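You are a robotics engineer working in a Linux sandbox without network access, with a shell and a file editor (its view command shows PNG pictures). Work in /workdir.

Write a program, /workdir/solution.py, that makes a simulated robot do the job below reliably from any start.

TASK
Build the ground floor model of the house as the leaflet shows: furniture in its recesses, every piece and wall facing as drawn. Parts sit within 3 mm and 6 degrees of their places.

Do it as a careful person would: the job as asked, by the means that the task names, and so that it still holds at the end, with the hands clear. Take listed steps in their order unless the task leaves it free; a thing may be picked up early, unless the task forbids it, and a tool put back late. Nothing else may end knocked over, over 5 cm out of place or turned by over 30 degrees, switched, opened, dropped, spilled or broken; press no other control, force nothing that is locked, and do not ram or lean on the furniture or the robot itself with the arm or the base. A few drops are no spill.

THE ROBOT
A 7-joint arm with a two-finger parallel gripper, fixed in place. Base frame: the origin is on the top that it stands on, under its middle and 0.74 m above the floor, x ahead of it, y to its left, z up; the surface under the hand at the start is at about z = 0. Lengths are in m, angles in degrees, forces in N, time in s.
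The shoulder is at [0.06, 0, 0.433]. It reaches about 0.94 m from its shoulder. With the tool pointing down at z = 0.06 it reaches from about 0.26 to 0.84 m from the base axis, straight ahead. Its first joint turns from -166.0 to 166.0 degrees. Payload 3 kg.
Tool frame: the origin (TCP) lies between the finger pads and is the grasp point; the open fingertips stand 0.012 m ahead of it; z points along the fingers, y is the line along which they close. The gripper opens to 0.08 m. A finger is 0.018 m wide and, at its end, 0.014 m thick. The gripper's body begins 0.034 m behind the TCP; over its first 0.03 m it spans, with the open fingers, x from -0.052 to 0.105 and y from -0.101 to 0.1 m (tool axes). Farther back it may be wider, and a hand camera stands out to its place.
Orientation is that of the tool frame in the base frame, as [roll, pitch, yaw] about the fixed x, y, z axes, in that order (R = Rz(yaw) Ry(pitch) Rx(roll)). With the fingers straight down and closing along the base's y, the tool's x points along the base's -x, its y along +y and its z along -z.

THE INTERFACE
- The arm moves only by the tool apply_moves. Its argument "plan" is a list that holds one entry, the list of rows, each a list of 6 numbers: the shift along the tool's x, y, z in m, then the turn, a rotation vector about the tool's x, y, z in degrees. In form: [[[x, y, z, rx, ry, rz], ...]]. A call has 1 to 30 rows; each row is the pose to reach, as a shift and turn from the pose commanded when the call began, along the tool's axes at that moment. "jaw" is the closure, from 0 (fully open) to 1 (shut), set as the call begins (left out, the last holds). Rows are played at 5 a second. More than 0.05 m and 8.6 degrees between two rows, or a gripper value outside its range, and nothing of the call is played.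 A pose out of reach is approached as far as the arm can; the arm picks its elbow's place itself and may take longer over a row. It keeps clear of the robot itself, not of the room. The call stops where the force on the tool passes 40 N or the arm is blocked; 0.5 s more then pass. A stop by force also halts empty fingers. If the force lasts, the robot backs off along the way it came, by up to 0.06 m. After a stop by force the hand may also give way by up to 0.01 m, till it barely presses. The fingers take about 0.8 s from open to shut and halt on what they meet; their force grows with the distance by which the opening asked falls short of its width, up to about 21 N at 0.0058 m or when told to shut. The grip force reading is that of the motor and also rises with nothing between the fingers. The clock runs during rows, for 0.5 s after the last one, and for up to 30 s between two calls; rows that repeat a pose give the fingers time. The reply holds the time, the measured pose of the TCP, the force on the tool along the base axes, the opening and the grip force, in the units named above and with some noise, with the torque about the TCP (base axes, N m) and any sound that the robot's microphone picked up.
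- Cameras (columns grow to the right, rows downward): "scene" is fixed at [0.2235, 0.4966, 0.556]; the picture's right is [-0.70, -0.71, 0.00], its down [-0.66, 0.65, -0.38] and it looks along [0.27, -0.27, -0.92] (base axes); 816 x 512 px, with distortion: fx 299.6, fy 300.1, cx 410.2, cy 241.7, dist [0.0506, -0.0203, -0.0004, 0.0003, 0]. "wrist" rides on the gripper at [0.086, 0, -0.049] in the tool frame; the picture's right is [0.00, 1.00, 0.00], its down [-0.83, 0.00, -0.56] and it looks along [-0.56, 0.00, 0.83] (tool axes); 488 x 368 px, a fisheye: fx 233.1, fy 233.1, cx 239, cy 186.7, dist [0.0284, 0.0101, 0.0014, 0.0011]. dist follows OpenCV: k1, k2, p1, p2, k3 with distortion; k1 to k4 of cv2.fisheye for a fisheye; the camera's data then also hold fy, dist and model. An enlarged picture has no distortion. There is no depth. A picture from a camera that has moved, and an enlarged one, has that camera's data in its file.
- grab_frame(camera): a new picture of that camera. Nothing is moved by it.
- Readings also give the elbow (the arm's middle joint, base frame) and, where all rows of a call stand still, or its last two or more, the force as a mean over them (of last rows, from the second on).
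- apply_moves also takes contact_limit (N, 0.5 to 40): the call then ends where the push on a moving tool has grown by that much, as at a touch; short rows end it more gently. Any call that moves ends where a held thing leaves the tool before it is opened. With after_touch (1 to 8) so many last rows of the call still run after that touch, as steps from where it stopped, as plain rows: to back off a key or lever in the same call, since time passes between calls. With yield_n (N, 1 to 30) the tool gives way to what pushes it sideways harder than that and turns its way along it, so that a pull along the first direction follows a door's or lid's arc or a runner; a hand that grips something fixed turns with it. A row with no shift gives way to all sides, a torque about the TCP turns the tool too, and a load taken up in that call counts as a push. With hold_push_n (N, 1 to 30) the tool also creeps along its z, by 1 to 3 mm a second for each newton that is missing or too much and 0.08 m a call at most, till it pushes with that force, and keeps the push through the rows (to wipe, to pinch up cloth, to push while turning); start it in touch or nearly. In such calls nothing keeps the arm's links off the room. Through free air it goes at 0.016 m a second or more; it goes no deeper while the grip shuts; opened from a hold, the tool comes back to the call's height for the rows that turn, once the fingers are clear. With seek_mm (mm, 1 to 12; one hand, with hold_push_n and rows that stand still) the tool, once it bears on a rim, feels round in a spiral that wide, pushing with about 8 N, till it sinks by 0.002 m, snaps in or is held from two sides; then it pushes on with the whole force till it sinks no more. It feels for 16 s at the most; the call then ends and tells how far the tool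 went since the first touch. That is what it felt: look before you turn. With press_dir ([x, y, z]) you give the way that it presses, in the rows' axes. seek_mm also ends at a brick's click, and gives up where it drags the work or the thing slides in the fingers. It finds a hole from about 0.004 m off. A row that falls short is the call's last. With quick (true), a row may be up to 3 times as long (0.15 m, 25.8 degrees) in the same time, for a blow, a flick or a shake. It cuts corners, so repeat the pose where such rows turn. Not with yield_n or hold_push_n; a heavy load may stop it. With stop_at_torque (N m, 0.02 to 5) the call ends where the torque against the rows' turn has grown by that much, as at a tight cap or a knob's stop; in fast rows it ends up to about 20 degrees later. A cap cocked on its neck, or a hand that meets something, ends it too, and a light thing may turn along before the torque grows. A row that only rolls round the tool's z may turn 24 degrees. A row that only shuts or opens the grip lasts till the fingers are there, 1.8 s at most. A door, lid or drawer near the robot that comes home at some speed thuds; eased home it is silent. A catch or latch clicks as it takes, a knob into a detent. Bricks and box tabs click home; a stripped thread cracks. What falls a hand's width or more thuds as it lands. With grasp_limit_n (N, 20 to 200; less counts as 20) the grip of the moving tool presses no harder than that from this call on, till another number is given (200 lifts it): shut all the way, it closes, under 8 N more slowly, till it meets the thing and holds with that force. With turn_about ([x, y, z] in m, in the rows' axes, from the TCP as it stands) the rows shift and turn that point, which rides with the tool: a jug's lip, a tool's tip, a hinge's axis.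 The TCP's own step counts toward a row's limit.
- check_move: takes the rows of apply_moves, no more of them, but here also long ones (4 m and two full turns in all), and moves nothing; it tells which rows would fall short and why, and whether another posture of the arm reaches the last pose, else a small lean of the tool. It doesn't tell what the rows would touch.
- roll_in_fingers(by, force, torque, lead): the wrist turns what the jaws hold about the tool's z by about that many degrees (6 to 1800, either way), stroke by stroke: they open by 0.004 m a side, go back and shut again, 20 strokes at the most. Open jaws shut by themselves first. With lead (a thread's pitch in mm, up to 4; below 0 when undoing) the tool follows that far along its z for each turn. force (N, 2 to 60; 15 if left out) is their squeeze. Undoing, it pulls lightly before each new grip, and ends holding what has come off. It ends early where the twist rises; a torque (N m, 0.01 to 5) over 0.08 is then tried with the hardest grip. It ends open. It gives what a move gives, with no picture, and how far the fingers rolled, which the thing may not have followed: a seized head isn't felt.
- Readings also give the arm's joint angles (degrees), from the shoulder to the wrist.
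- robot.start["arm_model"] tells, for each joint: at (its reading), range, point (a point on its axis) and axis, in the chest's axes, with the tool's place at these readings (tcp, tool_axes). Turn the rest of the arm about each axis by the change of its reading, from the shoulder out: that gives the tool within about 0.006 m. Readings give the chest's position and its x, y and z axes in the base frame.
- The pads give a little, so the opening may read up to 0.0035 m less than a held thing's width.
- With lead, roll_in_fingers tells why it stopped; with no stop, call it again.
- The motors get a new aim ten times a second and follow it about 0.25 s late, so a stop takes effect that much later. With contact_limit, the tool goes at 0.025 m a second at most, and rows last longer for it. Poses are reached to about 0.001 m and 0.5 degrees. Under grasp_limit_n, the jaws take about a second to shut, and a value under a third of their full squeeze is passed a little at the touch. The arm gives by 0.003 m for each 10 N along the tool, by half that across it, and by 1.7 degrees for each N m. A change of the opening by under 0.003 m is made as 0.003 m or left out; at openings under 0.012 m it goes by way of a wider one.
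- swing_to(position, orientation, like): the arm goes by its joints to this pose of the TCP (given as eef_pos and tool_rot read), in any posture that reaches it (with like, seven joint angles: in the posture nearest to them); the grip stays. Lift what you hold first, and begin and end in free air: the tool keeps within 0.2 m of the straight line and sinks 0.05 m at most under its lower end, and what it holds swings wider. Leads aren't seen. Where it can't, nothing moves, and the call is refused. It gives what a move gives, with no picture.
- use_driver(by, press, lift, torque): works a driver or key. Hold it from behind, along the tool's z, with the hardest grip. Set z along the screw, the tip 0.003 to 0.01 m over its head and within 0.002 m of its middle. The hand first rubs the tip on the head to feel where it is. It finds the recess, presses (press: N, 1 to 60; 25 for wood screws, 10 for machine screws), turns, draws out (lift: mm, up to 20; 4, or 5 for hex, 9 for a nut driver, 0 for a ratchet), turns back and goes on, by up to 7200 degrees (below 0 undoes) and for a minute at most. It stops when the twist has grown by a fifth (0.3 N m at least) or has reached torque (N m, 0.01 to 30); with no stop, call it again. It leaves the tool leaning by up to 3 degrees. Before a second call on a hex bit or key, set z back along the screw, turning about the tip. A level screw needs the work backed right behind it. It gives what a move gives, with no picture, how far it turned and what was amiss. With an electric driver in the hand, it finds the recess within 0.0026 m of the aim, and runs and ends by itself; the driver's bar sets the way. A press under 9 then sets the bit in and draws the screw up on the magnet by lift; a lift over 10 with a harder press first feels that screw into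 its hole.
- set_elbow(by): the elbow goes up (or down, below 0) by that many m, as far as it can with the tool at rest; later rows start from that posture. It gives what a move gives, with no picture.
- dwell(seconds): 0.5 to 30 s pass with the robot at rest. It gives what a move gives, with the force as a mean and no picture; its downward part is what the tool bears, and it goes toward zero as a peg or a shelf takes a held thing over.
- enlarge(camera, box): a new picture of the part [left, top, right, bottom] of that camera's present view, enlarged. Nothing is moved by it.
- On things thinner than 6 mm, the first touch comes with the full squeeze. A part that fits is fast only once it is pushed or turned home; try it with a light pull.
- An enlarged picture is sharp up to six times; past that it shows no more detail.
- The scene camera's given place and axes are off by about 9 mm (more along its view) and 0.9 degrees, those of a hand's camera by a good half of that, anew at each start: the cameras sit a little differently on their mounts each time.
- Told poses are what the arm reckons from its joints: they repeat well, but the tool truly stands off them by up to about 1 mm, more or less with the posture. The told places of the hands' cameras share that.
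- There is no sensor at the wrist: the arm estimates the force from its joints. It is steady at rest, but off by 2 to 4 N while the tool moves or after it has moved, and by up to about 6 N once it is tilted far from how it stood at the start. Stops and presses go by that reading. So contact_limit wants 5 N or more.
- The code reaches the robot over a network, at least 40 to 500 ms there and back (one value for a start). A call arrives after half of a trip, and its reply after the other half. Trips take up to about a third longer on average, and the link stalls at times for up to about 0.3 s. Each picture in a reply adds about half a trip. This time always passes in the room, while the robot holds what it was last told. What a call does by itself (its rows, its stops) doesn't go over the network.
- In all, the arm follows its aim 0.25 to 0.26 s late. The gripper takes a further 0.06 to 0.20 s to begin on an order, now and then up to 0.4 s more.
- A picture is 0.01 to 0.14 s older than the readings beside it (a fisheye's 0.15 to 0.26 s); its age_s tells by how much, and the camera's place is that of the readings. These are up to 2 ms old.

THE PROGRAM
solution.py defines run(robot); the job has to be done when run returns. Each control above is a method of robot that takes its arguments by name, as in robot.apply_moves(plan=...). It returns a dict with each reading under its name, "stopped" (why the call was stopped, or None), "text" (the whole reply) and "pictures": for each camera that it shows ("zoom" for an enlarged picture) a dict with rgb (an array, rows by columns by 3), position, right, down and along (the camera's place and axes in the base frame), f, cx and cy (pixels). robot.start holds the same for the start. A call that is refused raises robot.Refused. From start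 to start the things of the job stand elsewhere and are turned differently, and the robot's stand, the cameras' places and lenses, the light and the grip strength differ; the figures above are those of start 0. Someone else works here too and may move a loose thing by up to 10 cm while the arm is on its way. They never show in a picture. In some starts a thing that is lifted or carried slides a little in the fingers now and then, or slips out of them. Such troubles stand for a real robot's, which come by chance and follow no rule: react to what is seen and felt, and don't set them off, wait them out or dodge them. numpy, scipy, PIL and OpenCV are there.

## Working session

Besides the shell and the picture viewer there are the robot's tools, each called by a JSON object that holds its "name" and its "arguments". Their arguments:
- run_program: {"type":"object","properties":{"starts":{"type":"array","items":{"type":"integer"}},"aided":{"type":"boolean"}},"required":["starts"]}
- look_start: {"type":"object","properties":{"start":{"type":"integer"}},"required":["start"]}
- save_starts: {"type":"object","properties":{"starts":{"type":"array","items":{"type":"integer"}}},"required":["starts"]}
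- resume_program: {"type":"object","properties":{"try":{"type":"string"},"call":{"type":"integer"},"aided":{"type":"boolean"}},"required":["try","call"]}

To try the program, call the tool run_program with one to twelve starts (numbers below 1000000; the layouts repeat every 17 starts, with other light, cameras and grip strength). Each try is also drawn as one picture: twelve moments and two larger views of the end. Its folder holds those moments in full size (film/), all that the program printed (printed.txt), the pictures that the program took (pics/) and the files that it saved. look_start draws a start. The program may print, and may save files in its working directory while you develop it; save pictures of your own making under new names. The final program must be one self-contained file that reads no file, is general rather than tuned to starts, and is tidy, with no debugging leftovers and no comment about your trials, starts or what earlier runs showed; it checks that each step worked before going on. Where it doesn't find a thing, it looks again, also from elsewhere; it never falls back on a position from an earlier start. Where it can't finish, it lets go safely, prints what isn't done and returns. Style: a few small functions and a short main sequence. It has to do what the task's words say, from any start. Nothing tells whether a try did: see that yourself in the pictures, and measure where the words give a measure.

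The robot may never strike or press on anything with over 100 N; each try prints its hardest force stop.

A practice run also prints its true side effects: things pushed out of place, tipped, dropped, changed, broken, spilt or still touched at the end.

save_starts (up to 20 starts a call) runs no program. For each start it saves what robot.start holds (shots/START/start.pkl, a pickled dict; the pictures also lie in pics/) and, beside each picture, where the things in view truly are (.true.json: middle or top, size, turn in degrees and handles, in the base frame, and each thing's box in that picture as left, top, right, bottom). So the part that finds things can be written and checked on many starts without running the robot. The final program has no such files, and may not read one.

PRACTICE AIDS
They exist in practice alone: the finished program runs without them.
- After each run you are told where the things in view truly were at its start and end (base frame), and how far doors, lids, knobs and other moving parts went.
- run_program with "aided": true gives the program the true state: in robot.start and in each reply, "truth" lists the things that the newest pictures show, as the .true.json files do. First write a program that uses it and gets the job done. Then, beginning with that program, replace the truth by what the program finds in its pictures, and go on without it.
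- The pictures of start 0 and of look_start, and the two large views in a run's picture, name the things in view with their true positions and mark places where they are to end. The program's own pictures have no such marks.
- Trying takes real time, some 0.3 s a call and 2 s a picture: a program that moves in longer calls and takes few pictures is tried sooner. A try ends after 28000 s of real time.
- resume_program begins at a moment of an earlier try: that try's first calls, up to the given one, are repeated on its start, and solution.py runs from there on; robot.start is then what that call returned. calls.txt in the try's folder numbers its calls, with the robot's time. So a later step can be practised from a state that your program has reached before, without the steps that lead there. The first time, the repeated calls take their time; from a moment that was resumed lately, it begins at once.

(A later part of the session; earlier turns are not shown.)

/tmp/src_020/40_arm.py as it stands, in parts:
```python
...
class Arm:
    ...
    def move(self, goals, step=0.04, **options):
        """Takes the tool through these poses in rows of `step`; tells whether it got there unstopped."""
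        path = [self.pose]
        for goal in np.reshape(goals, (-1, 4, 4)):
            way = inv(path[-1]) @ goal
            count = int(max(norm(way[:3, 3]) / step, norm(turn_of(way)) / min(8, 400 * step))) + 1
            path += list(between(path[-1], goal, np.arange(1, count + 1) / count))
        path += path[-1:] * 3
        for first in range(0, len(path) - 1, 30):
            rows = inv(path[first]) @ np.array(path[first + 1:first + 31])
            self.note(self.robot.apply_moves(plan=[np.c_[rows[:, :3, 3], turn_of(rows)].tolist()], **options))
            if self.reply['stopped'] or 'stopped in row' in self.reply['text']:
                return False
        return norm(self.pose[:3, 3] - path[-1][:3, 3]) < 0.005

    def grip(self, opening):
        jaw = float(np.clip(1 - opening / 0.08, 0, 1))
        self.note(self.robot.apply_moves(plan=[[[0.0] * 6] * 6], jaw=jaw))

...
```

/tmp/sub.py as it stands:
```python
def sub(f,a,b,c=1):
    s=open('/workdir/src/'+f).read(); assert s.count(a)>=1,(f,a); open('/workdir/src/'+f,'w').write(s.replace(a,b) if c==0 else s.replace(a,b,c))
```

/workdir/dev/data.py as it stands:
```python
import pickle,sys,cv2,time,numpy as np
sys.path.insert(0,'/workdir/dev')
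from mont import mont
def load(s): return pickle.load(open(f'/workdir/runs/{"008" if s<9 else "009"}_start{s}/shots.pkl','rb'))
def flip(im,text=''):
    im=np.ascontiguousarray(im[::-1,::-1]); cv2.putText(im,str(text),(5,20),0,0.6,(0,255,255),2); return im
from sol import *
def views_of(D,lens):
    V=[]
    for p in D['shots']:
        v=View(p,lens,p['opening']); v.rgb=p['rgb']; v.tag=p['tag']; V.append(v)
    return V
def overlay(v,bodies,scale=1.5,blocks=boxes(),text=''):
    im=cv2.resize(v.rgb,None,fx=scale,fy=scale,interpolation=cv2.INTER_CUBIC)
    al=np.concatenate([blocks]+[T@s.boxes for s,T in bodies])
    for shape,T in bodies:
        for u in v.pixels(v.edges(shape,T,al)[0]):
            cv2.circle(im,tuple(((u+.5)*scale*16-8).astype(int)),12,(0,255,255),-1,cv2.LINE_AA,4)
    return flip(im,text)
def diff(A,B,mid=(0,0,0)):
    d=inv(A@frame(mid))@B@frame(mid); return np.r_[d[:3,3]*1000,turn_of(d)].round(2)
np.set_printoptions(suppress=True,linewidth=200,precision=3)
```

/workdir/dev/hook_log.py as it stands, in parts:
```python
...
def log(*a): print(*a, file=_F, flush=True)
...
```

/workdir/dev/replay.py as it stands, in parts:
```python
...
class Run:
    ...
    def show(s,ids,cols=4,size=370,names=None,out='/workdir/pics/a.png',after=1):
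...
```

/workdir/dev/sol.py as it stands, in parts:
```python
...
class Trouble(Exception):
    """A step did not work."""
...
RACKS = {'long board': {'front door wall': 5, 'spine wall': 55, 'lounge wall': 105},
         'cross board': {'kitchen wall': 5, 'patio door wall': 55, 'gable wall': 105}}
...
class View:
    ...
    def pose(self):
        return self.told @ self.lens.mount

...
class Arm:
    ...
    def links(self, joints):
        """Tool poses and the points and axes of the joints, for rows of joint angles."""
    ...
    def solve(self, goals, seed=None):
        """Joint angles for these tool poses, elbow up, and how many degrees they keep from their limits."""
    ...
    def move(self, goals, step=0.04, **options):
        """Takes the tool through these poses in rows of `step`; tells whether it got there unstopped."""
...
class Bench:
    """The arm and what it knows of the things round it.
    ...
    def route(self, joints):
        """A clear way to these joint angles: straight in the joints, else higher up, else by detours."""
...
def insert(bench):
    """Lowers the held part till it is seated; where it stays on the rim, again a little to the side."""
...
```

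```bash
cd /workdir && python3 - <<'E'
import sys; sys.path.insert(0,'/tmp')
from sub import sub
sub('40_arm.py','''            if self.reply['stopped'] or 'stopped in row' in self.reply['text']:
                return False
''','''            if self.reply['stopped'] or 'stopped in row' in self.reply['text']:
                if 'left the tool' in self.reply['text']:
                    self.grip(0)
                return False
''')
E
for d in runs/01[6-8]* runs/02*; do n=$(awk '/^>>/{p=$2" "$3} /left the tool/{match($0,/\[[^]]*\] stopped/); printf "%s %s; ", p, substr($0,RSTART,22)}' $d/log.txt 2>/dev/null); [ -n "$n" ] && echo "$d: $n"; done; ls -d runs/01[6-8]* runs/02* | wc -l; grep -l "it has moved" runs/0[12]*/printed.txt
```

```text
runs/016_start0: gable wall     #440 apply_moves {; 
runs/016_start10: kitchen call [200.7 251.8  19.6  -0; lounge wall     #241 apply_moves {; 
runs/018_start29: lounge wall [-352.8    2.8   46.2 ; lounge wall [  79.4 -326.7   36.8 ; gable wall [ 109.5 -167.8   31.8 ; 
runs/020_start19: cabinet call [ 0.1 -0.2 45.   0.2  ; cabinet call [  0.1 -11.7  58.2 -11; 
runs/020_start21: front door [-143.2 -218.3   43.7 ; 
runs/020_start28: staircase call [-16.1 -98.2  57.1  -0; gable wall     #584 apply_moves {; sofa call [43.9  1.5 50.3 -0.5 -; 
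runs/021_start31: cabinet call [ 0.9 -0.3 80.2  0.  -; 
runs/022_start45: sofa call [ 219.  -133.9   97.  ; sofa call [ 0.7  0.2 79.1 -0.2 -; 
33
runs/016_start0/printed.txt
runs/018_start24/printed.txt
runs/018_start25/printed.txt
runs/020_start19/printed.txt
```

```bash
cd /workdir && cat > dev/hook_drop.py <<'E'


# ======== development hook: lets parts go on the way, to practise the recovery
_R = np.random.default_rng(); _dropped = set()
DROP = [_R.choice(list(RACKS['long board'])), _R.choice(list(RACKS['cross board']))]
_travel = Bench.travel
def _dropping(self, goal):
    if self.held in DROP and self.held not in _dropped and self.plan.final:
        joints, spare = self.arm.solve(goal[None]); way = self.route(joints[0])
        if way is not None:
            _dropped.add(self.held); k = min(len(way), int(_R.uniform(0.05, 1.15) * len(way)) + 1)
            self.arm.move(self.arm.links(way[:k])[0], step=0.048)
            log('  INJECT', self.held, k, len(way), (self.arm.pose[:3, 3] * 1e3).round())
            self.arm.grip(self.arm.opening + 0.02); self.arm.grip(0)
            raise Trouble('the arm was stopped on its way')
    return _travel(self, goal)
Bench.travel = _dropping
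CAP = 3300
E
./build log drop
```

```text
(no output)
```

{"name": "run_program", "arguments": {"starts": [1,2,3,5,8,15], "aided": true}}

```text
start 1: the program ran to its end; ended at 2986 s after 896 calls; force stops 0; side effects: none; picture: runs/024_start1/film.png
truly, at the start (base frame, m): model base middle [0.491, 0.097, 0.009], turned -131.0 degrees; front door wall middle [0.717, 0.326, 0.04], turned -158.0 degrees; spine wall middle [0.736, 0.28, 0.04], turned -158.0 degrees; lounge wall middle [0.754, 0.233, 0.04], turned -158.0 degrees; kitchen wall middle [0.302, -0.112, 0.036], turned -136.0 degrees; patio door wall middle [0.337, -0.148, 0.036], turned -136.0 degrees; gable wall middle [0.372, -0.184, 0.036], turned -136.0 degrees; model table middle [0.744, 0.423, 0.023], turned -158.0 degrees; model kitchen middle [0.593, 0.39, 0.025], turned 143.0 degrees; model cabinet middle [0.27, -0.091, 0.037], turned -29.0 degrees; model sofa middle [0.186, -0.046, 0.025], turned 136.0 degrees; model staircase middle [0.269, 0.001, 0.034], turned 176.0 degrees; parts board middle [0.716, 0.331, 0.009], turned -158.0 degrees
truly, at the end (base frame, m): model base middle [0.491, 0.097, 0.009], turned -131.0 degrees; front door wall middle [0.434, 0.146, 0.043], turned -131.0 degrees; spine wall middle [0.485, 0.102, 0.043], turned -131.0 degrees; lounge wall middle [0.546, 0.05, 0.043], turned -131.0 degrees; kitchen wall middle [0.447, 0.109, 0.046], turned -41.0 degrees; patio door wall middle [0.395, 0.32, 0.028], turned -44.0 degrees; gable wall middle [0.372, -0.184, 0.036], turned -136.0 degrees; model table middle [0.548, 0.112, 0.029], turned 49.0 degrees; model kitchen middle [0.478, 0.171, 0.031], turned 49.0 degrees; model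 cabinet middle [0.524, 0.046, 0.043], turned -131.0 degrees; model sofa middle [0.489, 0.013, 0.031], turned -130.0 degrees; model staircase middle [0.408, 0.065, 0.04], turned -130.0 degrees; parts board middle [0.716, 0.331, 0.009], turned -158.0 degrees
cabinet: it could not be picked up
lounge wall: the arm was stopped on its way
lounge wall: it has slipped out of the fingers
patio door wall: the arm was stopped on its way
patio door wall: it has slipped out of the fingers
patio door wall: it is not to be found
patio door wall: it is not to be found
Stopped: the patio door wall could not be put in
Not in place: patio door wall, gable wall

start 2: the program ran to its end; ended at 2302 s after 871 calls; force stops 0; side effects: none; picture: runs/024_start2/film.png
truly, at the start (base frame, m): model base middle [0.378, 0.322, 0.009], turned -6.0 degrees; front door wall middle [0.021, 0.342, 0.04], turned 0.0 degrees; spine wall middle [0.021, 0.392, 0.04], turned 0.0 degrees; lounge wall middle [0.021, 0.442, 0.04], turned 0.0 degrees; kitchen wall middle [0.655, 0.3, 0.036], turned 0.0 degrees; patio door wall middle [0.655, 0.35, 0.036], turned 0.0 degrees; gable wall middle [0.655, 0.4, 0.036], turned 0.0 degrees; model table middle [-0.038, 0.262, 0.023], turned 0.0 degrees; model kitchen middle [0.192, 0.081, 0.017], turned 177.0 degrees; model cabinet middle [0.744, 0.176, 0.037], turned 104.0 degrees; model sofa middle [0.575, 0.164, 0.023], turned -65.0 degrees; model staircase middle [0.668, 0.14, 0.026], turned -81.0 degrees; parts board middle [0.655, 0.295, 0.009], turned 0.0 degrees
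truly, at the end (base frame, m): model base middle [0.378, 0.322, 0.009], turned -6.0 degrees; front door wall middle [0.37, 0.247, 0.043], turned -6.0 degrees; spine wall middle [0.377, 0.315, 0.043], turned -6.0 degrees; lounge wall middle [0.386, 0.398, 0.043], turned -6.0 degrees; kitchen wall middle [0.393, 0.279, 0.046], turned 84.0 degrees; patio door wall middle [0.278, 0.333, 0.046], turned 84.0 degrees; gable wall middle [0.477, 0.313, 0.046], turned 84.0 degrees; model table middle [0.334, 0.36, 0.029], turned 174.0 degrees; model kitchen middle [0.325, 0.269, 0.031], turned 174.0 degrees; model cabinet middle [0.402, 0.379, 0.043], turned -6.0 degrees; model sofa middle [0.449, 0.368, 0.031], turned -6.0 degrees; model staircase middle [0.453, 0.273, 0.04], turned -6.0 degrees; leaflet middle [0.394, 0.576, 0.133], turned 3.0 degrees; parts board middle [0.655, 0.295, 0.009], turned 0.0 degrees
kitchen: it is not seated
lounge wall: the arm was stopped on its way
lounge wall: it has slipped out of the fingers
front door wall: it is not seated
patio door wall: the arm was stopped on its way
patio door wall: it has slipped out of the fingers
The ground floor is built.

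start 3: the program ran to its end; ended at 1859 s after 582 calls; force stops 0; side effects: none; picture: runs/024_start3/film.png
truly, at the start (base frame, m): model base middle [0.524, 0.083, 0.009], turned 49.0 degrees; front door wall middle [0.749, 0.317, 0.04], turned -126.0 degrees; spine wall middle [0.789, 0.287, 0.04], turned -126.0 degrees; lounge wall middle [0.83, 0.258, 0.04], turned -126.0 degrees; kitchen wall middle [0.31, -0.12, 0.036], turned -135.0 degrees; patio door wall middle [0.346, -0.156, 0.036], turned -135.0 degrees; gable wall middle [0.381, -0.191, 0.036], turned -135.0 degrees; model table middle [0.719, 0.412, 0.023], turned -126.0 degrees; model kitchen middle [0.608, 0.278, 0.025], turned 133.0 degrees; model cabinet middle [0.288, 0.084, 0.029], turned -148.0 degrees; model sofa middle [0.208, 0.107, 0.017], turned -174.0 degrees; model staircase middle [0.269, -0.033, 0.034], turned -50.0 degrees; parts board middle [0.745, 0.32, 0.009], turned -126.0 degrees; leaflet middle [0.741, -0.062, 0.133], turned -132.0 degrees
truly, at the end (base frame, m): model base middle [0.524, 0.083, 0.009], turned 49.0 degrees; front door wall middle [0.581, 0.034, 0.043], turned 49.0 degrees; spine wall middle [0.53, 0.078, 0.043], turned 49.0 degrees; lounge wall middle [0.467, 0.133, 0.043], turned 49.0 degrees; kitchen wall middle [0.569, 0.071, 0.046], turned 139.0 degrees; patio door wall middle [0.458, 0.009, 0.046], turned 139.0 degrees; gable wall middle [0.59, 0.159, 0.046], turned 139.0 degrees; model table middle [0.468, 0.069, 0.029], turned 49.0 degrees; model kitchen middle [0.536, 0.009, 0.031], turned -131.0 degrees; model cabinet middle [0.492, 0.135, 0.043], turned 49.0 degrees; model sofa middle [0.528, 0.168, 0.031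], turned 49.0 degrees; model staircase middle [0.607, 0.115, 0.04], turned 49.0 degrees; leaflet middle [0.741, -0.062, 0.133], turned -132.0 degrees; parts board middle [0.745, 0.32, 0.009], turned -126.0 degrees; parts board middle [0.307, -0.116, 0.009], turned -135.0 degrees
lounge wall: the arm was stopped on its way
lounge wall: it has slipped out of the fingers
patio door wall: the arm was stopped on its way
patio door wall: it has slipped out of the fingers
The ground floor is built.

start 5: the program ran to its end; ended at 1541 s after 439 calls; force stops 0; side effects: none; picture: runs/024_start5/film.png
truly, at the start (base frame, m): model base middle [0.265, 0.413, 0.009], turned -86.0 degrees; front door wall middle [0.299, 0.715, 0.04], turned -81.0 degrees; spine wall middle [0.348, 0.722, 0.04], turned -81.0 degrees; lounge wall middle [0.398, 0.73, 0.04], turned -81.0 degrees; kitchen wall middle [0.306, 0.141, 0.036], turned -91.0 degrees; patio door wall middle [0.356, 0.14, 0.036], turned -91.0 degrees; gable wall middle [0.406, 0.138, 0.036], turned -91.0 degrees; model table middle [0.211, 0.762, 0.023], turned -81.0 degrees; model kitchen middle [0.232, 0.606, 0.025], turned -92.0 degrees; model cabinet middle [0.258, 0.192, 0.037], turned 179.0 degrees; model sofa middle [0.163, 0.169, 0.022], turned 179.0 degrees; model staircase middle [0.194, 0.05, 0.034], turned -35.0 degrees; parts board middle [0.301, 0.141, 0.009], turned -91.0 degrees; leaflet middle [0.568, 0.407, 0.133], turned -90.0 degrees
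truly, at the end (base frame, m): model base middle [0.265, 0.413, 0.009], turned -86.0 degrees; front door wall middle [0.05, 0.522, 0.032], turned 30.0 degrees; spine wall middle [0.305, 0.574, 0.034], turned -93.0 degrees; lounge wall middle [0.344, 0.418, 0.043], turned -86.0 degrees; kitchen wall middle [0.306, 0.141, 0.036], turned -91.0 degrees; patio door wall middle [0.356, 0.14, 0.036], turned -91.0 degrees; gable wall middle [0.406, 0.138, 0.036], turned -91.0 degrees; model table middle [0.265, 0.46, 0.032], turned 95.0 degrees; model kitchen middle [0.204, 0.456, 0.031], turned 94.0 degrees; model cabinet middle [0.325, 0.399, 0.043], turned -86.0 degrees; model sofa middle [0.322, 0.35, 0.031], turned -86.0 degrees; model staircase middle [0.229, 0.331, 0.04], turned -86.0 degrees; parts board middle [0.294, 0.714, 0.009], turned -81.0 degrees; leaflet middle [0.568, 0.407, 0.133], turned -90.0 degrees
spine wall: the arm was stopped on its way
spine wall: it has slipped out of the fingers
spine wall: there is no way to take hold of it
spine wall: there is no way to take hold of it
spine wall: there is no way to take hold of it
spine wall: there is no way to take hold of it
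spine wall: there is no way to take hold of it
spine wall: there is no way to take hold of it
spine wall: there is no way to take hold of it
spine wall: there is no way to take hold of it
spine wall: there is no way to take hold of it
spine wall: there is no way to take hold of it
Stopped: the spine wall could not be put in
Not in place: spine wall, front door wall, kitchen wall, patio door wall, gable wall

start 8: the program ran to its end; ended at 1773 s after 597 calls; force stops 0; side effects: none; picture: runs/024_start8/film.png
truly, at the start (base frame, m): model base middle [0.352, 0.224, 0.009], turned -83.0 degrees; front door wall middle [0.079, 0.257, 0.04], turned -1.0 degrees; spine wall middle [0.08, 0.307, 0.04], turned -1.0 degrees; lounge wall middle [0.081, 0.357, 0.04], turned -1.0 degrees; kitchen wall middle [0.654, 0.267, 0.036], turned -1.0 degrees; patio door wall middle [0.655, 0.317, 0.036], turned -1.0 degrees; gable wall middle [0.656, 0.367, 0.036], turned -1.0 degrees; model table middle [0.174, 0.086, 0.015], turned -57.0 degrees; model kitchen middle [0.198, 0.2, 0.025], turned 77.0 degrees; model cabinet middle [0.66, 0.199, 0.037], turned 84.0 degrees; model sofa middle [0.765, 0.156, 0.025], turned 54.0 degrees; model staircase middle [0.65, 0.093, 0.026], turned -96.0 degrees; parts board middle [0.654, 0.262, 0.009], turned -1.0 degrees
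truly, at the end (base frame, m): model base middle [0.352, 0.224, 0.009], turned -83.0 degrees; front door wall middle [0.277, 0.214, 0.043], turned -83.0 degrees; spine wall middle [0.345, 0.223, 0.043], turned -82.0 degrees; lounge wall middle [0.428, 0.234, 0.043], turned -83.0 degrees; kitchen wall middle [0.313, 0.199, 0.046], turned 7.0 degrees; patio door wall middle [0.34, 0.323, 0.046], turned 8.0 degrees; gable wall middle [0.366, 0.125, 0.046], turned 7.0 degrees; model table middle [0.379, 0.276, 0.029], turned 97.0 degrees; model kitchen middle [0.289, 0.264, 0.031], turned 97.0 degrees; model cabinet middle [0.412, 0.214, 0.043], turned -83.0 degrees; model sofa middle [0.413, 0.166, 0.031], turned -83.0 degrees; model staircase middle [0.32, 0.141, 0.04], turned -83.0 degrees; leaflet middle [0.412, 0.513, 0.133], turned 1.0 degrees; parts board middle [0.654, 0.262, 0.009], turned -1.0 degrees; parts board middle [0.079, 0.252, 0.009], turned -1.0 degrees
spine wall: the arm was stopped on its way
spine wall: it has slipped out of the fingers
gable wall: the arm was stopped on its way
gable wall: it has slipped out of the fingers
The ground floor is built.

start 15: the program ran to its end; ended at 2782 s after 1041 calls; force stops 1, the hardest at 42 N; side effects: none; picture: runs/024_start15/film.png
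truly, at the start (base frame, m): model base middle [0.287, 0.401, 0.009], turned -176.0 degrees; front door wall middle [0.274, 0.71, 0.04], turned -61.0 degrees; spine wall middle [0.318, 0.734, 0.04], turned -61.0 degrees; lounge wall middle [0.362, 0.758, 0.04], turned -61.0 degrees; kitchen wall middle [0.3, 0.145, 0.036], turned -90.0 degrees; patio door wall middle [0.35, 0.145, 0.036], turned -90.0 degrees; gable wall middle [0.4, 0.145, 0.036], turned -90.0 degrees; model table middle [0.175, 0.724, 0.023], turned -61.0 degrees; model kitchen middle [0.264, 0.588, 0.025], turned -174.0 degrees; model cabinet middle [0.259, 0.292, 0.02], turned -3.0 degrees; model sofa middle [0.21, 0.169, 0.025], turned -138.0 degrees; model staircase middle [0.267, 0.015, 0.032], turned 162.0 degrees; parts board middle [0.295, 0.145, 0.009], turned -90.0 degrees; leaflet middle [0.572, 0.465, 0.133], turned -90.0 degrees
truly, at the end (base frame, m): model base middle [0.28, 0.404, 0.009], turned -178.0 degrees; front door wall middle [0.278, 0.481, 0.043], turned -178.0 degrees; spine wall middle [0.28, 0.413, 0.043], turned -178.0 degrees; lounge wall middle [0.283, 0.329, 0.046], turned -178.0 degrees; kitchen wall middle [0.259, 0.446, 0.046], turned -88.0 degrees; patio door wall middle [0.38, 0.409, 0.049], turned -88.0 degrees; gable wall middle [0.056, 0.548, 0.028], turned 0.0 degrees; model table middle [0.33, 0.373, 0.029], turned 2.0 degrees; model kitchen middle [0.326, 0.464, 0.031], turned 2.0 degrees; model cabinet middle [0.264, 0.345, 0.043], turned -178.0 degrees; model sofa middle [0.217, 0.349, 0.031], turned -178.0 degrees; model staircase middle [0.2, 0.444, 0.04], turned -178.0 degrees
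lounge wall: the arm was stopped on its way
lounge wall: it has slipped out of the fingers
patio door wall: the arm was stopped on its way
patio door wall: it has slipped out of the fingers
gable wall: the arm was stopped on its way
gable wall: the arm was stopped on its way
lounge wall: the cross board is not to be seen
lounge wall: the cross board is not to be seen
lounge wall: the cross board is not to be seen
lounge wall: the cross board is not to be seen
lounge wall: the cross board is not to be seen
lounge wall: the cross board is not to be seen
lounge wall: the cross board is not to be seen
lounge wall: the cross board is not to be seen
lounge wall: the cross board is not to be seen
lounge wall: the cross board is not to be seen
Stopped: the lounge wall could not be put in
Not in place: lounge wall, patio door wall, gable wall
```

```bash
cd /workdir; tail -qn1 runs/024*/log.txt; dev/lg 024_start1 190 | grep -v "contact_limit': [678]" | sed -n '/INJECT patio/,$p' | head -70
```

```text
real 2461 cpu 465 mem 934
real 2462 cpu 382 mem 448
real 2120 cpu 334 mem 471
real 1645 cpu 255 mem 422
real 2044 cpu 919 mem 402
real 1573 cpu 266 mem 435
  INJECT patio door wall 29 37 [634.  62. 242.]
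  !! put the arm was stopped on its way
  !! install the arm was stopped on its way
  recognise patio door wall [102, 103] 0.11 0.09 [633.7  -1.1  53.3] yaw 131.8 tilt 83.9
  recognise patio door wall [104, 105] 0.06 0.05 [594.   52.9  39.1] yaw -50.7 tilt 107.2
  recognise patio door wall [106, 107] 0.05 0.05 [628.2 -57.2  28.6] yaw -115.8 tilt 91.1
  find_again patio door wall False [634.  62. 242.] cpu 9
>> patio door wall call 489 real 1362
  mount [ 4.3  2.2 12.1  0.1  0.2  0.2] cast [4.62 0.22 0.29] base [ 491.    97.    -0.     0.1    0.2 -130.8]
  recognise patio door wall [120, 121] 0.24 0.16 [637.7   2.9  51.7] yaw 136.6 tilt 90.6
  recognise patio door wall [120, 121, 122] 0.26 0.17 [637.7   2.9  51.6] yaw 136.7 tilt 90.5
  seated False
  plan patio door wall PARK c20.3 tilt 33 0 w56.0 o63.0 a56 [ 6. 11. 28.] in [-19.  19.  42.] up [ 0.  0. 50.] 8s
== patio door wall None cpu 47
  seated True
  seated True
  seated True
  seated True
  seated True
  seated True
  seated True
  seated True
  seated True
  review: missing ['patio door wall', 'gable wall']
>> patio door wall call 567 real 1581
  recognise patio door wall [128, 129] 0.30 0.19 [423.3 350.5   3.2] yaw 165.6 tilt 89.8
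  recognise patio door wall [128, 129, 130] 0.32 0.21 [423.2 350.6   3.3] yaw 165.7 tilt 89.8
  seated False
  plan patio door wall PARK c38.8 tilt 22 68 w32.5 o39.5 a44 [73. 12. 34.] in [ 5. 18. 46.] up [ 0.  0. 50.] 5s
== patio door wall None cpu 9
>> patio door wall call 593 real 1652
  recognise patio door wall [134, 135] 0.17 0.12 [394.9 320.3  28. ] yaw -44.1 tilt 0.3
  recognise patio door wall [134, 135, 136] 0.19 0.14 [394.9 320.3  28. ] yaw -44.1 tilt 0.2
  recognise patio door wall [139, 140] 0.17 0.11 [394.9 320.4  28.2] yaw -44.1 tilt 0.4
  recognise patio door wall [139, 140, 141] 0.19 0.14 [395.  320.5  28.2] yaw -44.1 tilt 0.4
  recognise patio door wall [142, 143] 0.04 0.04 [407.6 287.9  74.4] yaw -2.2 tilt 116.4
  recognise patio door wall [144, 145] 0.06 0.06 [401.7 295.2  77.4] yaw 169.7 tilt 58.4
  find_again patio door wall False [395. 321.  28.] cpu 9
  mount [ 4.2  2.1 12.   0.1  0.2  0.2] cast [4.6  0.22 0.29] base [ 491.1   97.1    0.     0.1    0.1 -130.8]
  recognise patio door wall [158, 159] 0.16 0.11 [395.2 320.3  28. ] yaw -44.1 tilt 0.3
  recognise patio door wall [158, 159, 160] 0.19 0.14 [395.1 320.2  28. ] yaw -44.1 tilt 0.2
  recognise patio door wall [161, 162] 0.17 0.11 [394.9 320.5  28.2] yaw -44.0 tilt 0.1
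  recognise patio door wall [161, 162, 163] 0.18 0.14 [394.9 320.4  28.3] yaw -44.0 tilt 0.1
  recognise patio door wall [164, 165] 0.06 0.05 [425.  268.4  37. ] yaw -43.3 tilt 43.0
  recognise patio door wall [173, 174] 0.18 0.12 [394.8 320.3  27.9] yaw -44.1 tilt 0.1
  recognise patio door wall [173, 174, 175] 0.19 0.14 [394.8 320.3  27.9] yaw -44.0 tilt 0.1
  recognise patio door wall [176, 177] 0.18 0.12 [395.  320.5  28.1] yaw -44.1 tilt 0.4
  recognise patio door wall [176, 177, 178] 0.19 0.14 [394.9 320.4  28.1] yaw -44.1 tilt 0.1
  recognise patio door wall [179, 180] 0.03 0.03 [372.4 329.7  34.4] yaw -45.9 tilt 22.9
  !! locate it is not to be found
  !! install it is not to be found
>> patio door wall call 760 real 2096
  mount [ 4.   2.1 12.   0.1  0.2  0.2] cast [4.62 0.22 0.3 ] base [ 491.    97.1   -0.     0.1    0.1 -130.8]
  recognise patio door wall [193, 194] 0.16 0.11 [395.1 320.5  28.4] yaw -44.1 tilt 0.4
  recognise patio door wall [193, 194, 195] 0.19 0.14 [395.  320.4  28.4] yaw -44.0 tilt 0.2
  recognise patio door wall [196, 197] 0.19 0.13 [395.  320.4  28. ] yaw -44.1 tilt 0.2
  recognise patio door wall [196, 197, 198] 0.20 0.15 [394.8 320.2  28. ] yaw -44.0 tilt 0.1
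  recognise patio door wall [199, 200] 0.05 0.04 [426.6 265.8  36.5] yaw 135.1 tilt 43.4
  recognise patio door wall [208, 209] 0.18 0.12 [395.1 320.5  28.2] yaw -44.1 tilt 0.1
  recognise patio door wall [208, 209, 210] 0.20 0.15 [395.  320.5  28.2] yaw -44.0 tilt 0.0
  recognise patio door wall [211, 212] 0.10 0.09 [401.4 314.2  28.1] yaw -44.1 tilt 0.2
  recognise patio door wall [213, 214] 0.05 0.05 [346.1 367.7  27.9] yaw -44.1 tilt 0.5
  !! locate it is not to be found
  !! install it is not to be found
real 2461 cpu 465 mem 934
```

```bash
cd /workdir && dev/lg 024_start5 190 | grep -v "contact_limit': [678]" | sed -n '/INJECT spine/,$p' | head -34;  echo; dev/lg 024_start15 190 | grep -v "contact_limit': [78]" | sed -n '/INJECT lounge/,$p' | head -120
```

```text
  INJECT spine wall 14 28 [323. 557. 171.]
  !! put the arm was stopped on its way
  !! install the arm was stopped on its way
  recognise spine wall [68, 69] 0.46 0.35 [320.1 574.   47.2] yaw -93.7 tilt 13.9
  find_again spine wall True [323. 557. 171.] cpu 4
>> spine wall call 329 real 847
  seated False
  plan spine wall NONE
  recognise front door wall [70, 71] 0.31 0.19 [295.8 714.3  40.4] yaw -80.9 tilt 5.4
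  recognise front door wall [70, 71, 72] 0.31 0.21 [295.8 714.3  40.4] yaw -80.9 tilt 5.5
== spine wall None cpu 421
>> spine wall call 360 real 1425
  recognise spine wall [76, 77] 0.58 0.41 [304.6 574.   34.6] yaw -92.7 tilt 58.7
  seated False
  plan spine wall NONE
  !! make_room there is no way to take hold of it
  !! install there is no way to take hold of it
>> spine wall call 367 real 1494
  recognise spine wall [78, 79] 0.57 0.42 [304.6 574.5  34.8] yaw -92.7 tilt 58.7
  seated False
  plan spine wall NONE
  !! make_room there is no way to take hold of it
  !! install there is no way to take hold of it
>> spine wall call 375 real 1551
  recognise spine wall [80, 81] 0.59 0.43 [304.7 574.3  34.8] yaw -92.7 tilt 58.7
  seated False
  plan spine wall NONE
  !! make_room there is no way to take hold of it
  !! install there is no way to take hold of it
>> spine wall call 383 real 1610
  recognise spine wall [82, 83] 0.59 0.43 [304.6 574.3  35. ] yaw -92.7 tilt 58.7
  seated False
  plan spine wall NONE
  !! make_room there is no way to take hold of it

  INJECT lounge wall 46 50 [249. 322. 171.]
  !! put the arm was stopped on its way
  !! install the arm was stopped on its way
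  recognise lounge wall [68, 69] 0.43 0.35 [292.1 326.9  46. ] yaw -175.9 tilt 5.2
  find_again lounge wall True [249. 322. 171.] cpu 4
>> lounge wall call 344 real 794
  seated False
  plan lounge wall final c5.1 tilt 5 0 w6.0 o13.0 a359 [-30.   0.  52.] in [ 1.  4. 50.] up [ 0.  0. 50.] 1s
    #357 apply_moves {'contact_limit': 6} F [0.6, -0.7, 1.6] w5.7 [ 2.5  0.1  6.6 -0.1 -1.7 -0. ]  
    #359 apply_moves {'contact_limit': 6} F [-0.1, 0.0, 2.9] w5.7 [-0.4  0.1  0.1  0.4 -0.2 -0. ] stopped in row 8: touch 
  seated True
== lounge wall None cpu 2
  seated True
  seated True
  seated True
  seated True
  seated True
  seated True
  review: missing ['spine wall', 'front door wall', 'kitchen wall', 'patio door wall', 'gable wall']
>> spine wall call 373 real 853
  recognise spine wall [77, 78] 0.47 0.33 [317.8 733.1  39.3] yaw -61.3 tilt 0.0
  plan spine wall final c5.0 tilt 0 0 w6.0 o13.0 a280 [30.  0. 56.] in [-0. -0. 50.] up [ 0.  0. 50.] 15s
    #397 apply_moves {'contact_limit': 6} F [0.3, -0.6, 0.6] w5.7 [-1.9 -0.1  6.9  0.1  1.6  0.2]  
    #399 apply_moves {'contact_limit': 6} F [1.6, -1.7, 1.1] w5.7 [ 0.9 -0.3  0.1  0.1 -0.2  0. ] stopped in row 8: touch 
  seated True
== spine wall None cpu 17
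>> front door wall call 407 real 959
  recognise front door wall [84, 85] 0.37 0.24 [274.  709.4  39.3] yaw -61.3 tilt 0.1
  plan front door wall final c4.7 tilt 0 0 w6.0 o13.0 a280 [30.  0. 56.] in [-0.  0. 50.] up [ 0.  0. 50.] 18s
    #436 apply_moves {'contact_limit': 6} F [-0.8, -0.1, 0.8] w5.7 [-2.  -0.7  6.7 -0.3  1.3  0.1]  
    #438 apply_moves {'contact_limit': 6} F [-0.8, -0.4, 1.7] w5.7 [ 0.5 -0.6 -0.2 -0.2  0.1  0. ] stopped in row 8: touch 
  seated True
== front door wall None cpu 21
>> kitchen wall call 446 real 1067
  recognise kitchen wall [91, 92] 0.53 0.12 [300.3 144.4  35.8] yaw -90.0 tilt 0.2
  plan kitchen wall final c3.5 tilt 0 0 w6.0 o13.0 a216 [ 0.  0. 50.] in [-1. 24. 44.] up [ 6.  8. 49.] 16s
    #470 apply_moves {'contact_limit': 6} F [-0.5, -1.1, 3.1] w5.5 [-0.1  0.5  0.1 -0.1 -0.3  0.1] stopped in row 23: touch 
  seated True
== kitchen wall None cpu 19
>> patio door wall call 478 real 1158
  recognise patio door wall [98, 99] 0.38 0.26 [350.3 144.3  35.8] yaw -90.1 tilt 0.2
  plan patio door wall final c3.6 tilt 0 0 w6.0 o13.0 a280 [12.  0. 48.] in [-0.  0. 50.] up [ 0.  0. 50.] 11s
  INJECT patio door wall 9 19 [345. 274. 169.]
  !! put the arm was stopped on its way
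  !! install the arm was stopped on its way
  recognise patio door wall [103, 104] 0.33 0.20 [373.5 289.5  56.8] yaw -94.0 tilt 93.2
  recognise patio door wall [103, 104, 105] 0.32 0.20 [373.5 289.5  56.9] yaw -93.9 tilt 93.3
  find_again patio door wall True [345. 274. 169.] cpu 6
>> patio door wall call 511 real 1243
  seated False
  plan patio door wall PARK c18.1 tilt 24 0 w56.0 o63.0 a56 [  0. -12.  28.] in [  2. -20.  46.] up [ 0.  0. 50.] 11s
    #529 apply_moves {'contact_limit': 6} F [0.0, -0.9, 2.5] w55.2 [ 0.2 -0.5 -0.3  0.1 -0.2 -0.1] stopped in row 14: touch 
== patio door wall None cpu 12
  seated True
  seated True
  seated True
  seated True
  seated True
  seated True
  seated True
  seated True
  seated True
  review: missing ['patio door wall', 'gable wall']
>> patio door wall call 538 real 1328
  recognise patio door wall [111, 112] 0.33 0.21 [ 55.9 505.9   2.9] yaw -149.9 tilt 90.2
  recognise patio door wall [111, 112, 113] 0.35 0.23 [ 55.9 506.1   3. ] yaw -149.8 tilt 90.3
  seated False
  plan patio door wall PARK c43.1 tilt 23 68 w32.5 o39.5 a28 [ 73. -13.  36.] in [ 10. -17.  46.] up [ 0.  0. 50.] 5s
    #566 apply_moves {'contact_limit': 6} F [0.5, -7.2, 0.8] w29.9 [ 0.7  0.5  0.6  0.2  0.1 -0.2] stopped in row 13: touch 
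== patio door wall None cpu 9
>> patio door wall call 568 real 1392
  recognise patio door wall [117, 118] 0.26 0.18 [ 54.8 504.1  27.8] yaw -150.4 tilt 0.3
  recognise patio door wall [117, 118, 119] 0.29 0.21 [ 54.8 503.9  27.8] yaw -150.3 tilt 0.1
  seated False
  plan patio door wall final c3.2 tilt 0 0 w6.0 o13.0 a260 [12.  0. 46.] in [-0.  0. 50.] up [ 0.  0. 50.] 1s
    #594 apply_moves {'contact_limit': 6} F [-0.1, 0.2, 0.2] w5.7 [ 0.4  0.  25.   0.2  0.  -0.1] stopped in row 7: touch 
    #603 apply_moves {'contact_limit': 6} F [0.7, 0.5, 1.4] w5.7 [ 0.3  0.  24.1 -0.2 -0.2  0.4] stopped in row 7: touch 
    #612 apply_moves {'contact_limit': 6} F [2.0, -0.5, 1.3] w5.7 [-2.3  0.6 26.4  0.3  0.1 -0.1] stopped in row 5: touch 
    #620 apply_moves {'contact_limit': 6} F [3.4, 2.1, 0.0] w5.7 [-0.8  0.9 23.8 -0.4 -0.  -0. ] stopped in row 8: touch 
    #628 apply_moves {'contact_limit': 6} F [2.6, 0.9, 1.8] w5.7 [-0.1 -0.5 25.5  0.6  0.1  0. ] stopped in row 6: touch 
    #637 apply_moves {'contact_limit': 6} F [-0.4, 1.7, 2.0] w5.7 [ 0.5  1.4 -0.1 -0.2 -0.5  0. ] stopped in row 24: touch 
  seated True
== patio door wall None cpu 5
>> gable wall call 643 real 1603
  recognise gable wall [130, 131] 0.47 0.37 [403.5 144.3  35.9] yaw -90.1 tilt 8.6
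  plan gable wall final c3.6 tilt 9 0 w6.0 o13.0 a359 [12.  0. 48.] in [ 7.  0. 49.] up [ 0.  0. 50.] 11s
    #661 apply_moves {} F [7.6, 2.9, 0.9] w20.9 [ 56.  119.7 120.1  -0.6   0.1   0.9] stopped in row 16: the force on the tool passed its limit at 42 N (the readings are from a 
  !! put the arm was stopped on its way
  !! install the arm was stopped on its way
  !! put the arm was stopped on its way
  !! empty_hand the arm was stopped on its way
    #671 apply_moves {'contact_limit': 6} F [0.0, 1.4, 0.4] w5.5 [ 0.2 -0.1 -1.2  0.3 -0.1  0.1] stopped in row 14: touch 
  seated True
  seated True
  seated True
  seated True
  seated False
  seated False
  seated True
  seated True
  seated True
  seated True
  review: missing ['lounge wall', 'patio door wall', 'gable wall']
>> lounge wall call 691 real 1737
  recognise lounge wall [140, 141] 0.20 0.16 [283.7 328.7  46.2] yaw -178.0 tilt 2.1
  recognise lounge wall [140, 141, 142] 0.18 0.16 [283.7 328.5  46.2] yaw -178.0 tilt 2.2
  recognise lounge wall [145, 146] 0.07 0.07 [297.3 335.6  28.5] yaw 171.8 tilt 92.2
  recognise lounge wall [147, 148] 0.06 0.06 [301.2 405.7 132.2] yaw 114.9 tilt 123.4
  recognise lounge wall [149, 150] 0.12 0.11 [349.7 319.8  53.4] yaw -3.7 tilt 27.2
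  find_again lounge wall False [283. 328.  46.] cpu 8
  !! survey the cross board is not to be seen
  !! locate the cross board is not to be seen
  !! install the cross board is not to be seen
>> lounge wall call 756 real 1864
  !! survey the cross board is not to be seen
  !! locate the cross board is not to be seen
  !! install the cross board is not to be seen
>> lounge wall call 790 real 1934
  !! survey the cross board is not to be seen
  !! locate the cross board is not to be seen
```

```bash
cd /workdir && python3 - <<'E'
import sys; sys.path.insert(0,'/workdir/dev')
from replay import *
A=Run('024_start1'); A.show([102,103,134,135,136],5,380,['patio door wall'],'/tmp/a1.png',after=1)
B=Run('024_start5'); B.show([68,69,70,76,77],5,380,['spine wall','front door wall'],'/tmp/a2.png')
C=Run('024_start15'); C.show([130,131,132,140,141],5,380,['gable wall','lounge wall'],'/tmp/a3.png')
cv2.imwrite('pics/a.png',np.vstack([cv2.imread(f'/tmp/a{i}.png') for i in (1,2,3)]))
E
sed -n '/>> gable/,/>> lounge/p' runs/024_start15/log.txt | cut -c1-220 | head -30; grep "^6[56]. " runs/024_start15/calls.txt
```

```text
>> gable wall call 643 real 1603
  recognise gable wall [130, 131] 0.47 0.37 [403.5 144.3  35.9] yaw -90.1 tilt 8.6
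  plan gable wall final c3.6 tilt 9 0 w6.0 o13.0 a359 [12.  0. 48.] in [ 7.  0. 49.] up [ 0.  0. 50.] 11s
    #653 apply_moves {'jaw': 0.7125} F [-0.3, -0.5, -1.2] w22.8   
    fit approach gable wall v [132] q 0.87 [ 0.5 -0.   0.6 -0.5  0.2  0.1]
    fit approach gable wall v [132, 130, 131] q 0.80 [ 0.  -0.1  0.3 -0.4 -0.1  0.1]
    #658 apply_moves {'contact_limit': 8} F [-0.1, -0.2, 1.0] w22.8   
    #659 apply_moves {'jaw': 1.0} F [-1.5, -0.1, 1.2] w5.7   
    #661 apply_moves {} F [7.6, 2.9, 0.9] w20.9 [ 56.  119.7 120.1  -0.6   0.1   0.9] stopped in row 16: the force on the tool passed its limit at 42 N (the readings are from a 
  !! put the arm was stopped on its way
  !! install the arm was stopped on its way
  !! put the arm was stopped on its way
  !! empty_hand the arm was stopped on its way
    fit sight gable wall v [133] q 0.33 [ 0.3  1.3 -0.1  0.  -0.1  0.1]
    fit best fit_held gable wall v [133] q 0.64 [ 31.2   0.   -3.5  -0.5 -25.2   0.1]
    #669 apply_moves {'contact_limit': 7} F [0.0, 0.3, 1.2] w5.5 [-0.4  1.1 15.4  0.2  0.3  0.4]  
    fit sight gable wall v [134] q 0.52 [ 0.1  0.2  0.7  0.2 -0.2  0.1]
    fit best fit_held gable wall v [134] q 0.66 [ 3.9  0.8  3.1  1.  -2.2  0.1]
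    #671 apply_moves {'contact_limit': 6} F [0.0, 1.4, 0.4] w5.5 [ 0.2 -0.1 -1.2  0.3 -0.1  0.1] stopped in row 14: touch 
    #672 apply_moves {'jaw': 0.8375} F [0.8, -0.9, -0.2] w12.6   
    fit best review rack v [135, 136] q 0.50 [ 2.7 -4.8  0.8  0.3 -0.1 -1.9]
  large rack (array([280.5, 402.5,   2.3]), np.float64(-177.9))
    fit best review rack v [138, 139] q 0.50 [-0.2 -0.5 -1.1 -0.1  0.1 -0.1]
    fit is_seated base v [138, 139] q 0.51 [-0.  -0.1 -0.9 -0.  -0.   0.1]
    fit best is_seated cabinet v [138, 139] q 0.71 [-0.   0.3 -1.7 -1.5  0.1 -0.1]
  seated True
    fit is_seated base v [138, 139] q 0.51 [-0.  -0.1 -0.9 -0.  -0.   0.1]
    fit best is_seated front door wall v [138, 139] q 0.53 [ 0.1  0.   0.5  0.1 -0.4 -0.1]
  seated True
    fit is_seated base v [138, 139] q 0.51 [-0.  -0.1 -0.9 -0.  -0.   0.1]
650 1721.2 s swing_to
651 1722.2 s dwell
652 1722.3 s enlarge
653 1736.6 s apply_moves
654 1743.3 s apply_moves
655 1744.3 s swing_to
656 1745.4 s dwell
657 1745.5 s enlarge
658 1748.8 s apply_moves
659 1750.8 s apply_moves
660 1753.4 s apply_moves
661 1758.1 s apply_moves
662 1759.5 s apply_moves
663 1764.9 s apply_moves
664 1766.9 s apply_moves
665 1770.3 s apply_moves
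666 1771.8 s swing_to
667 1772.9 s dwell
668 1773.0 s enlarge
669 1778.4 s apply_moves
```

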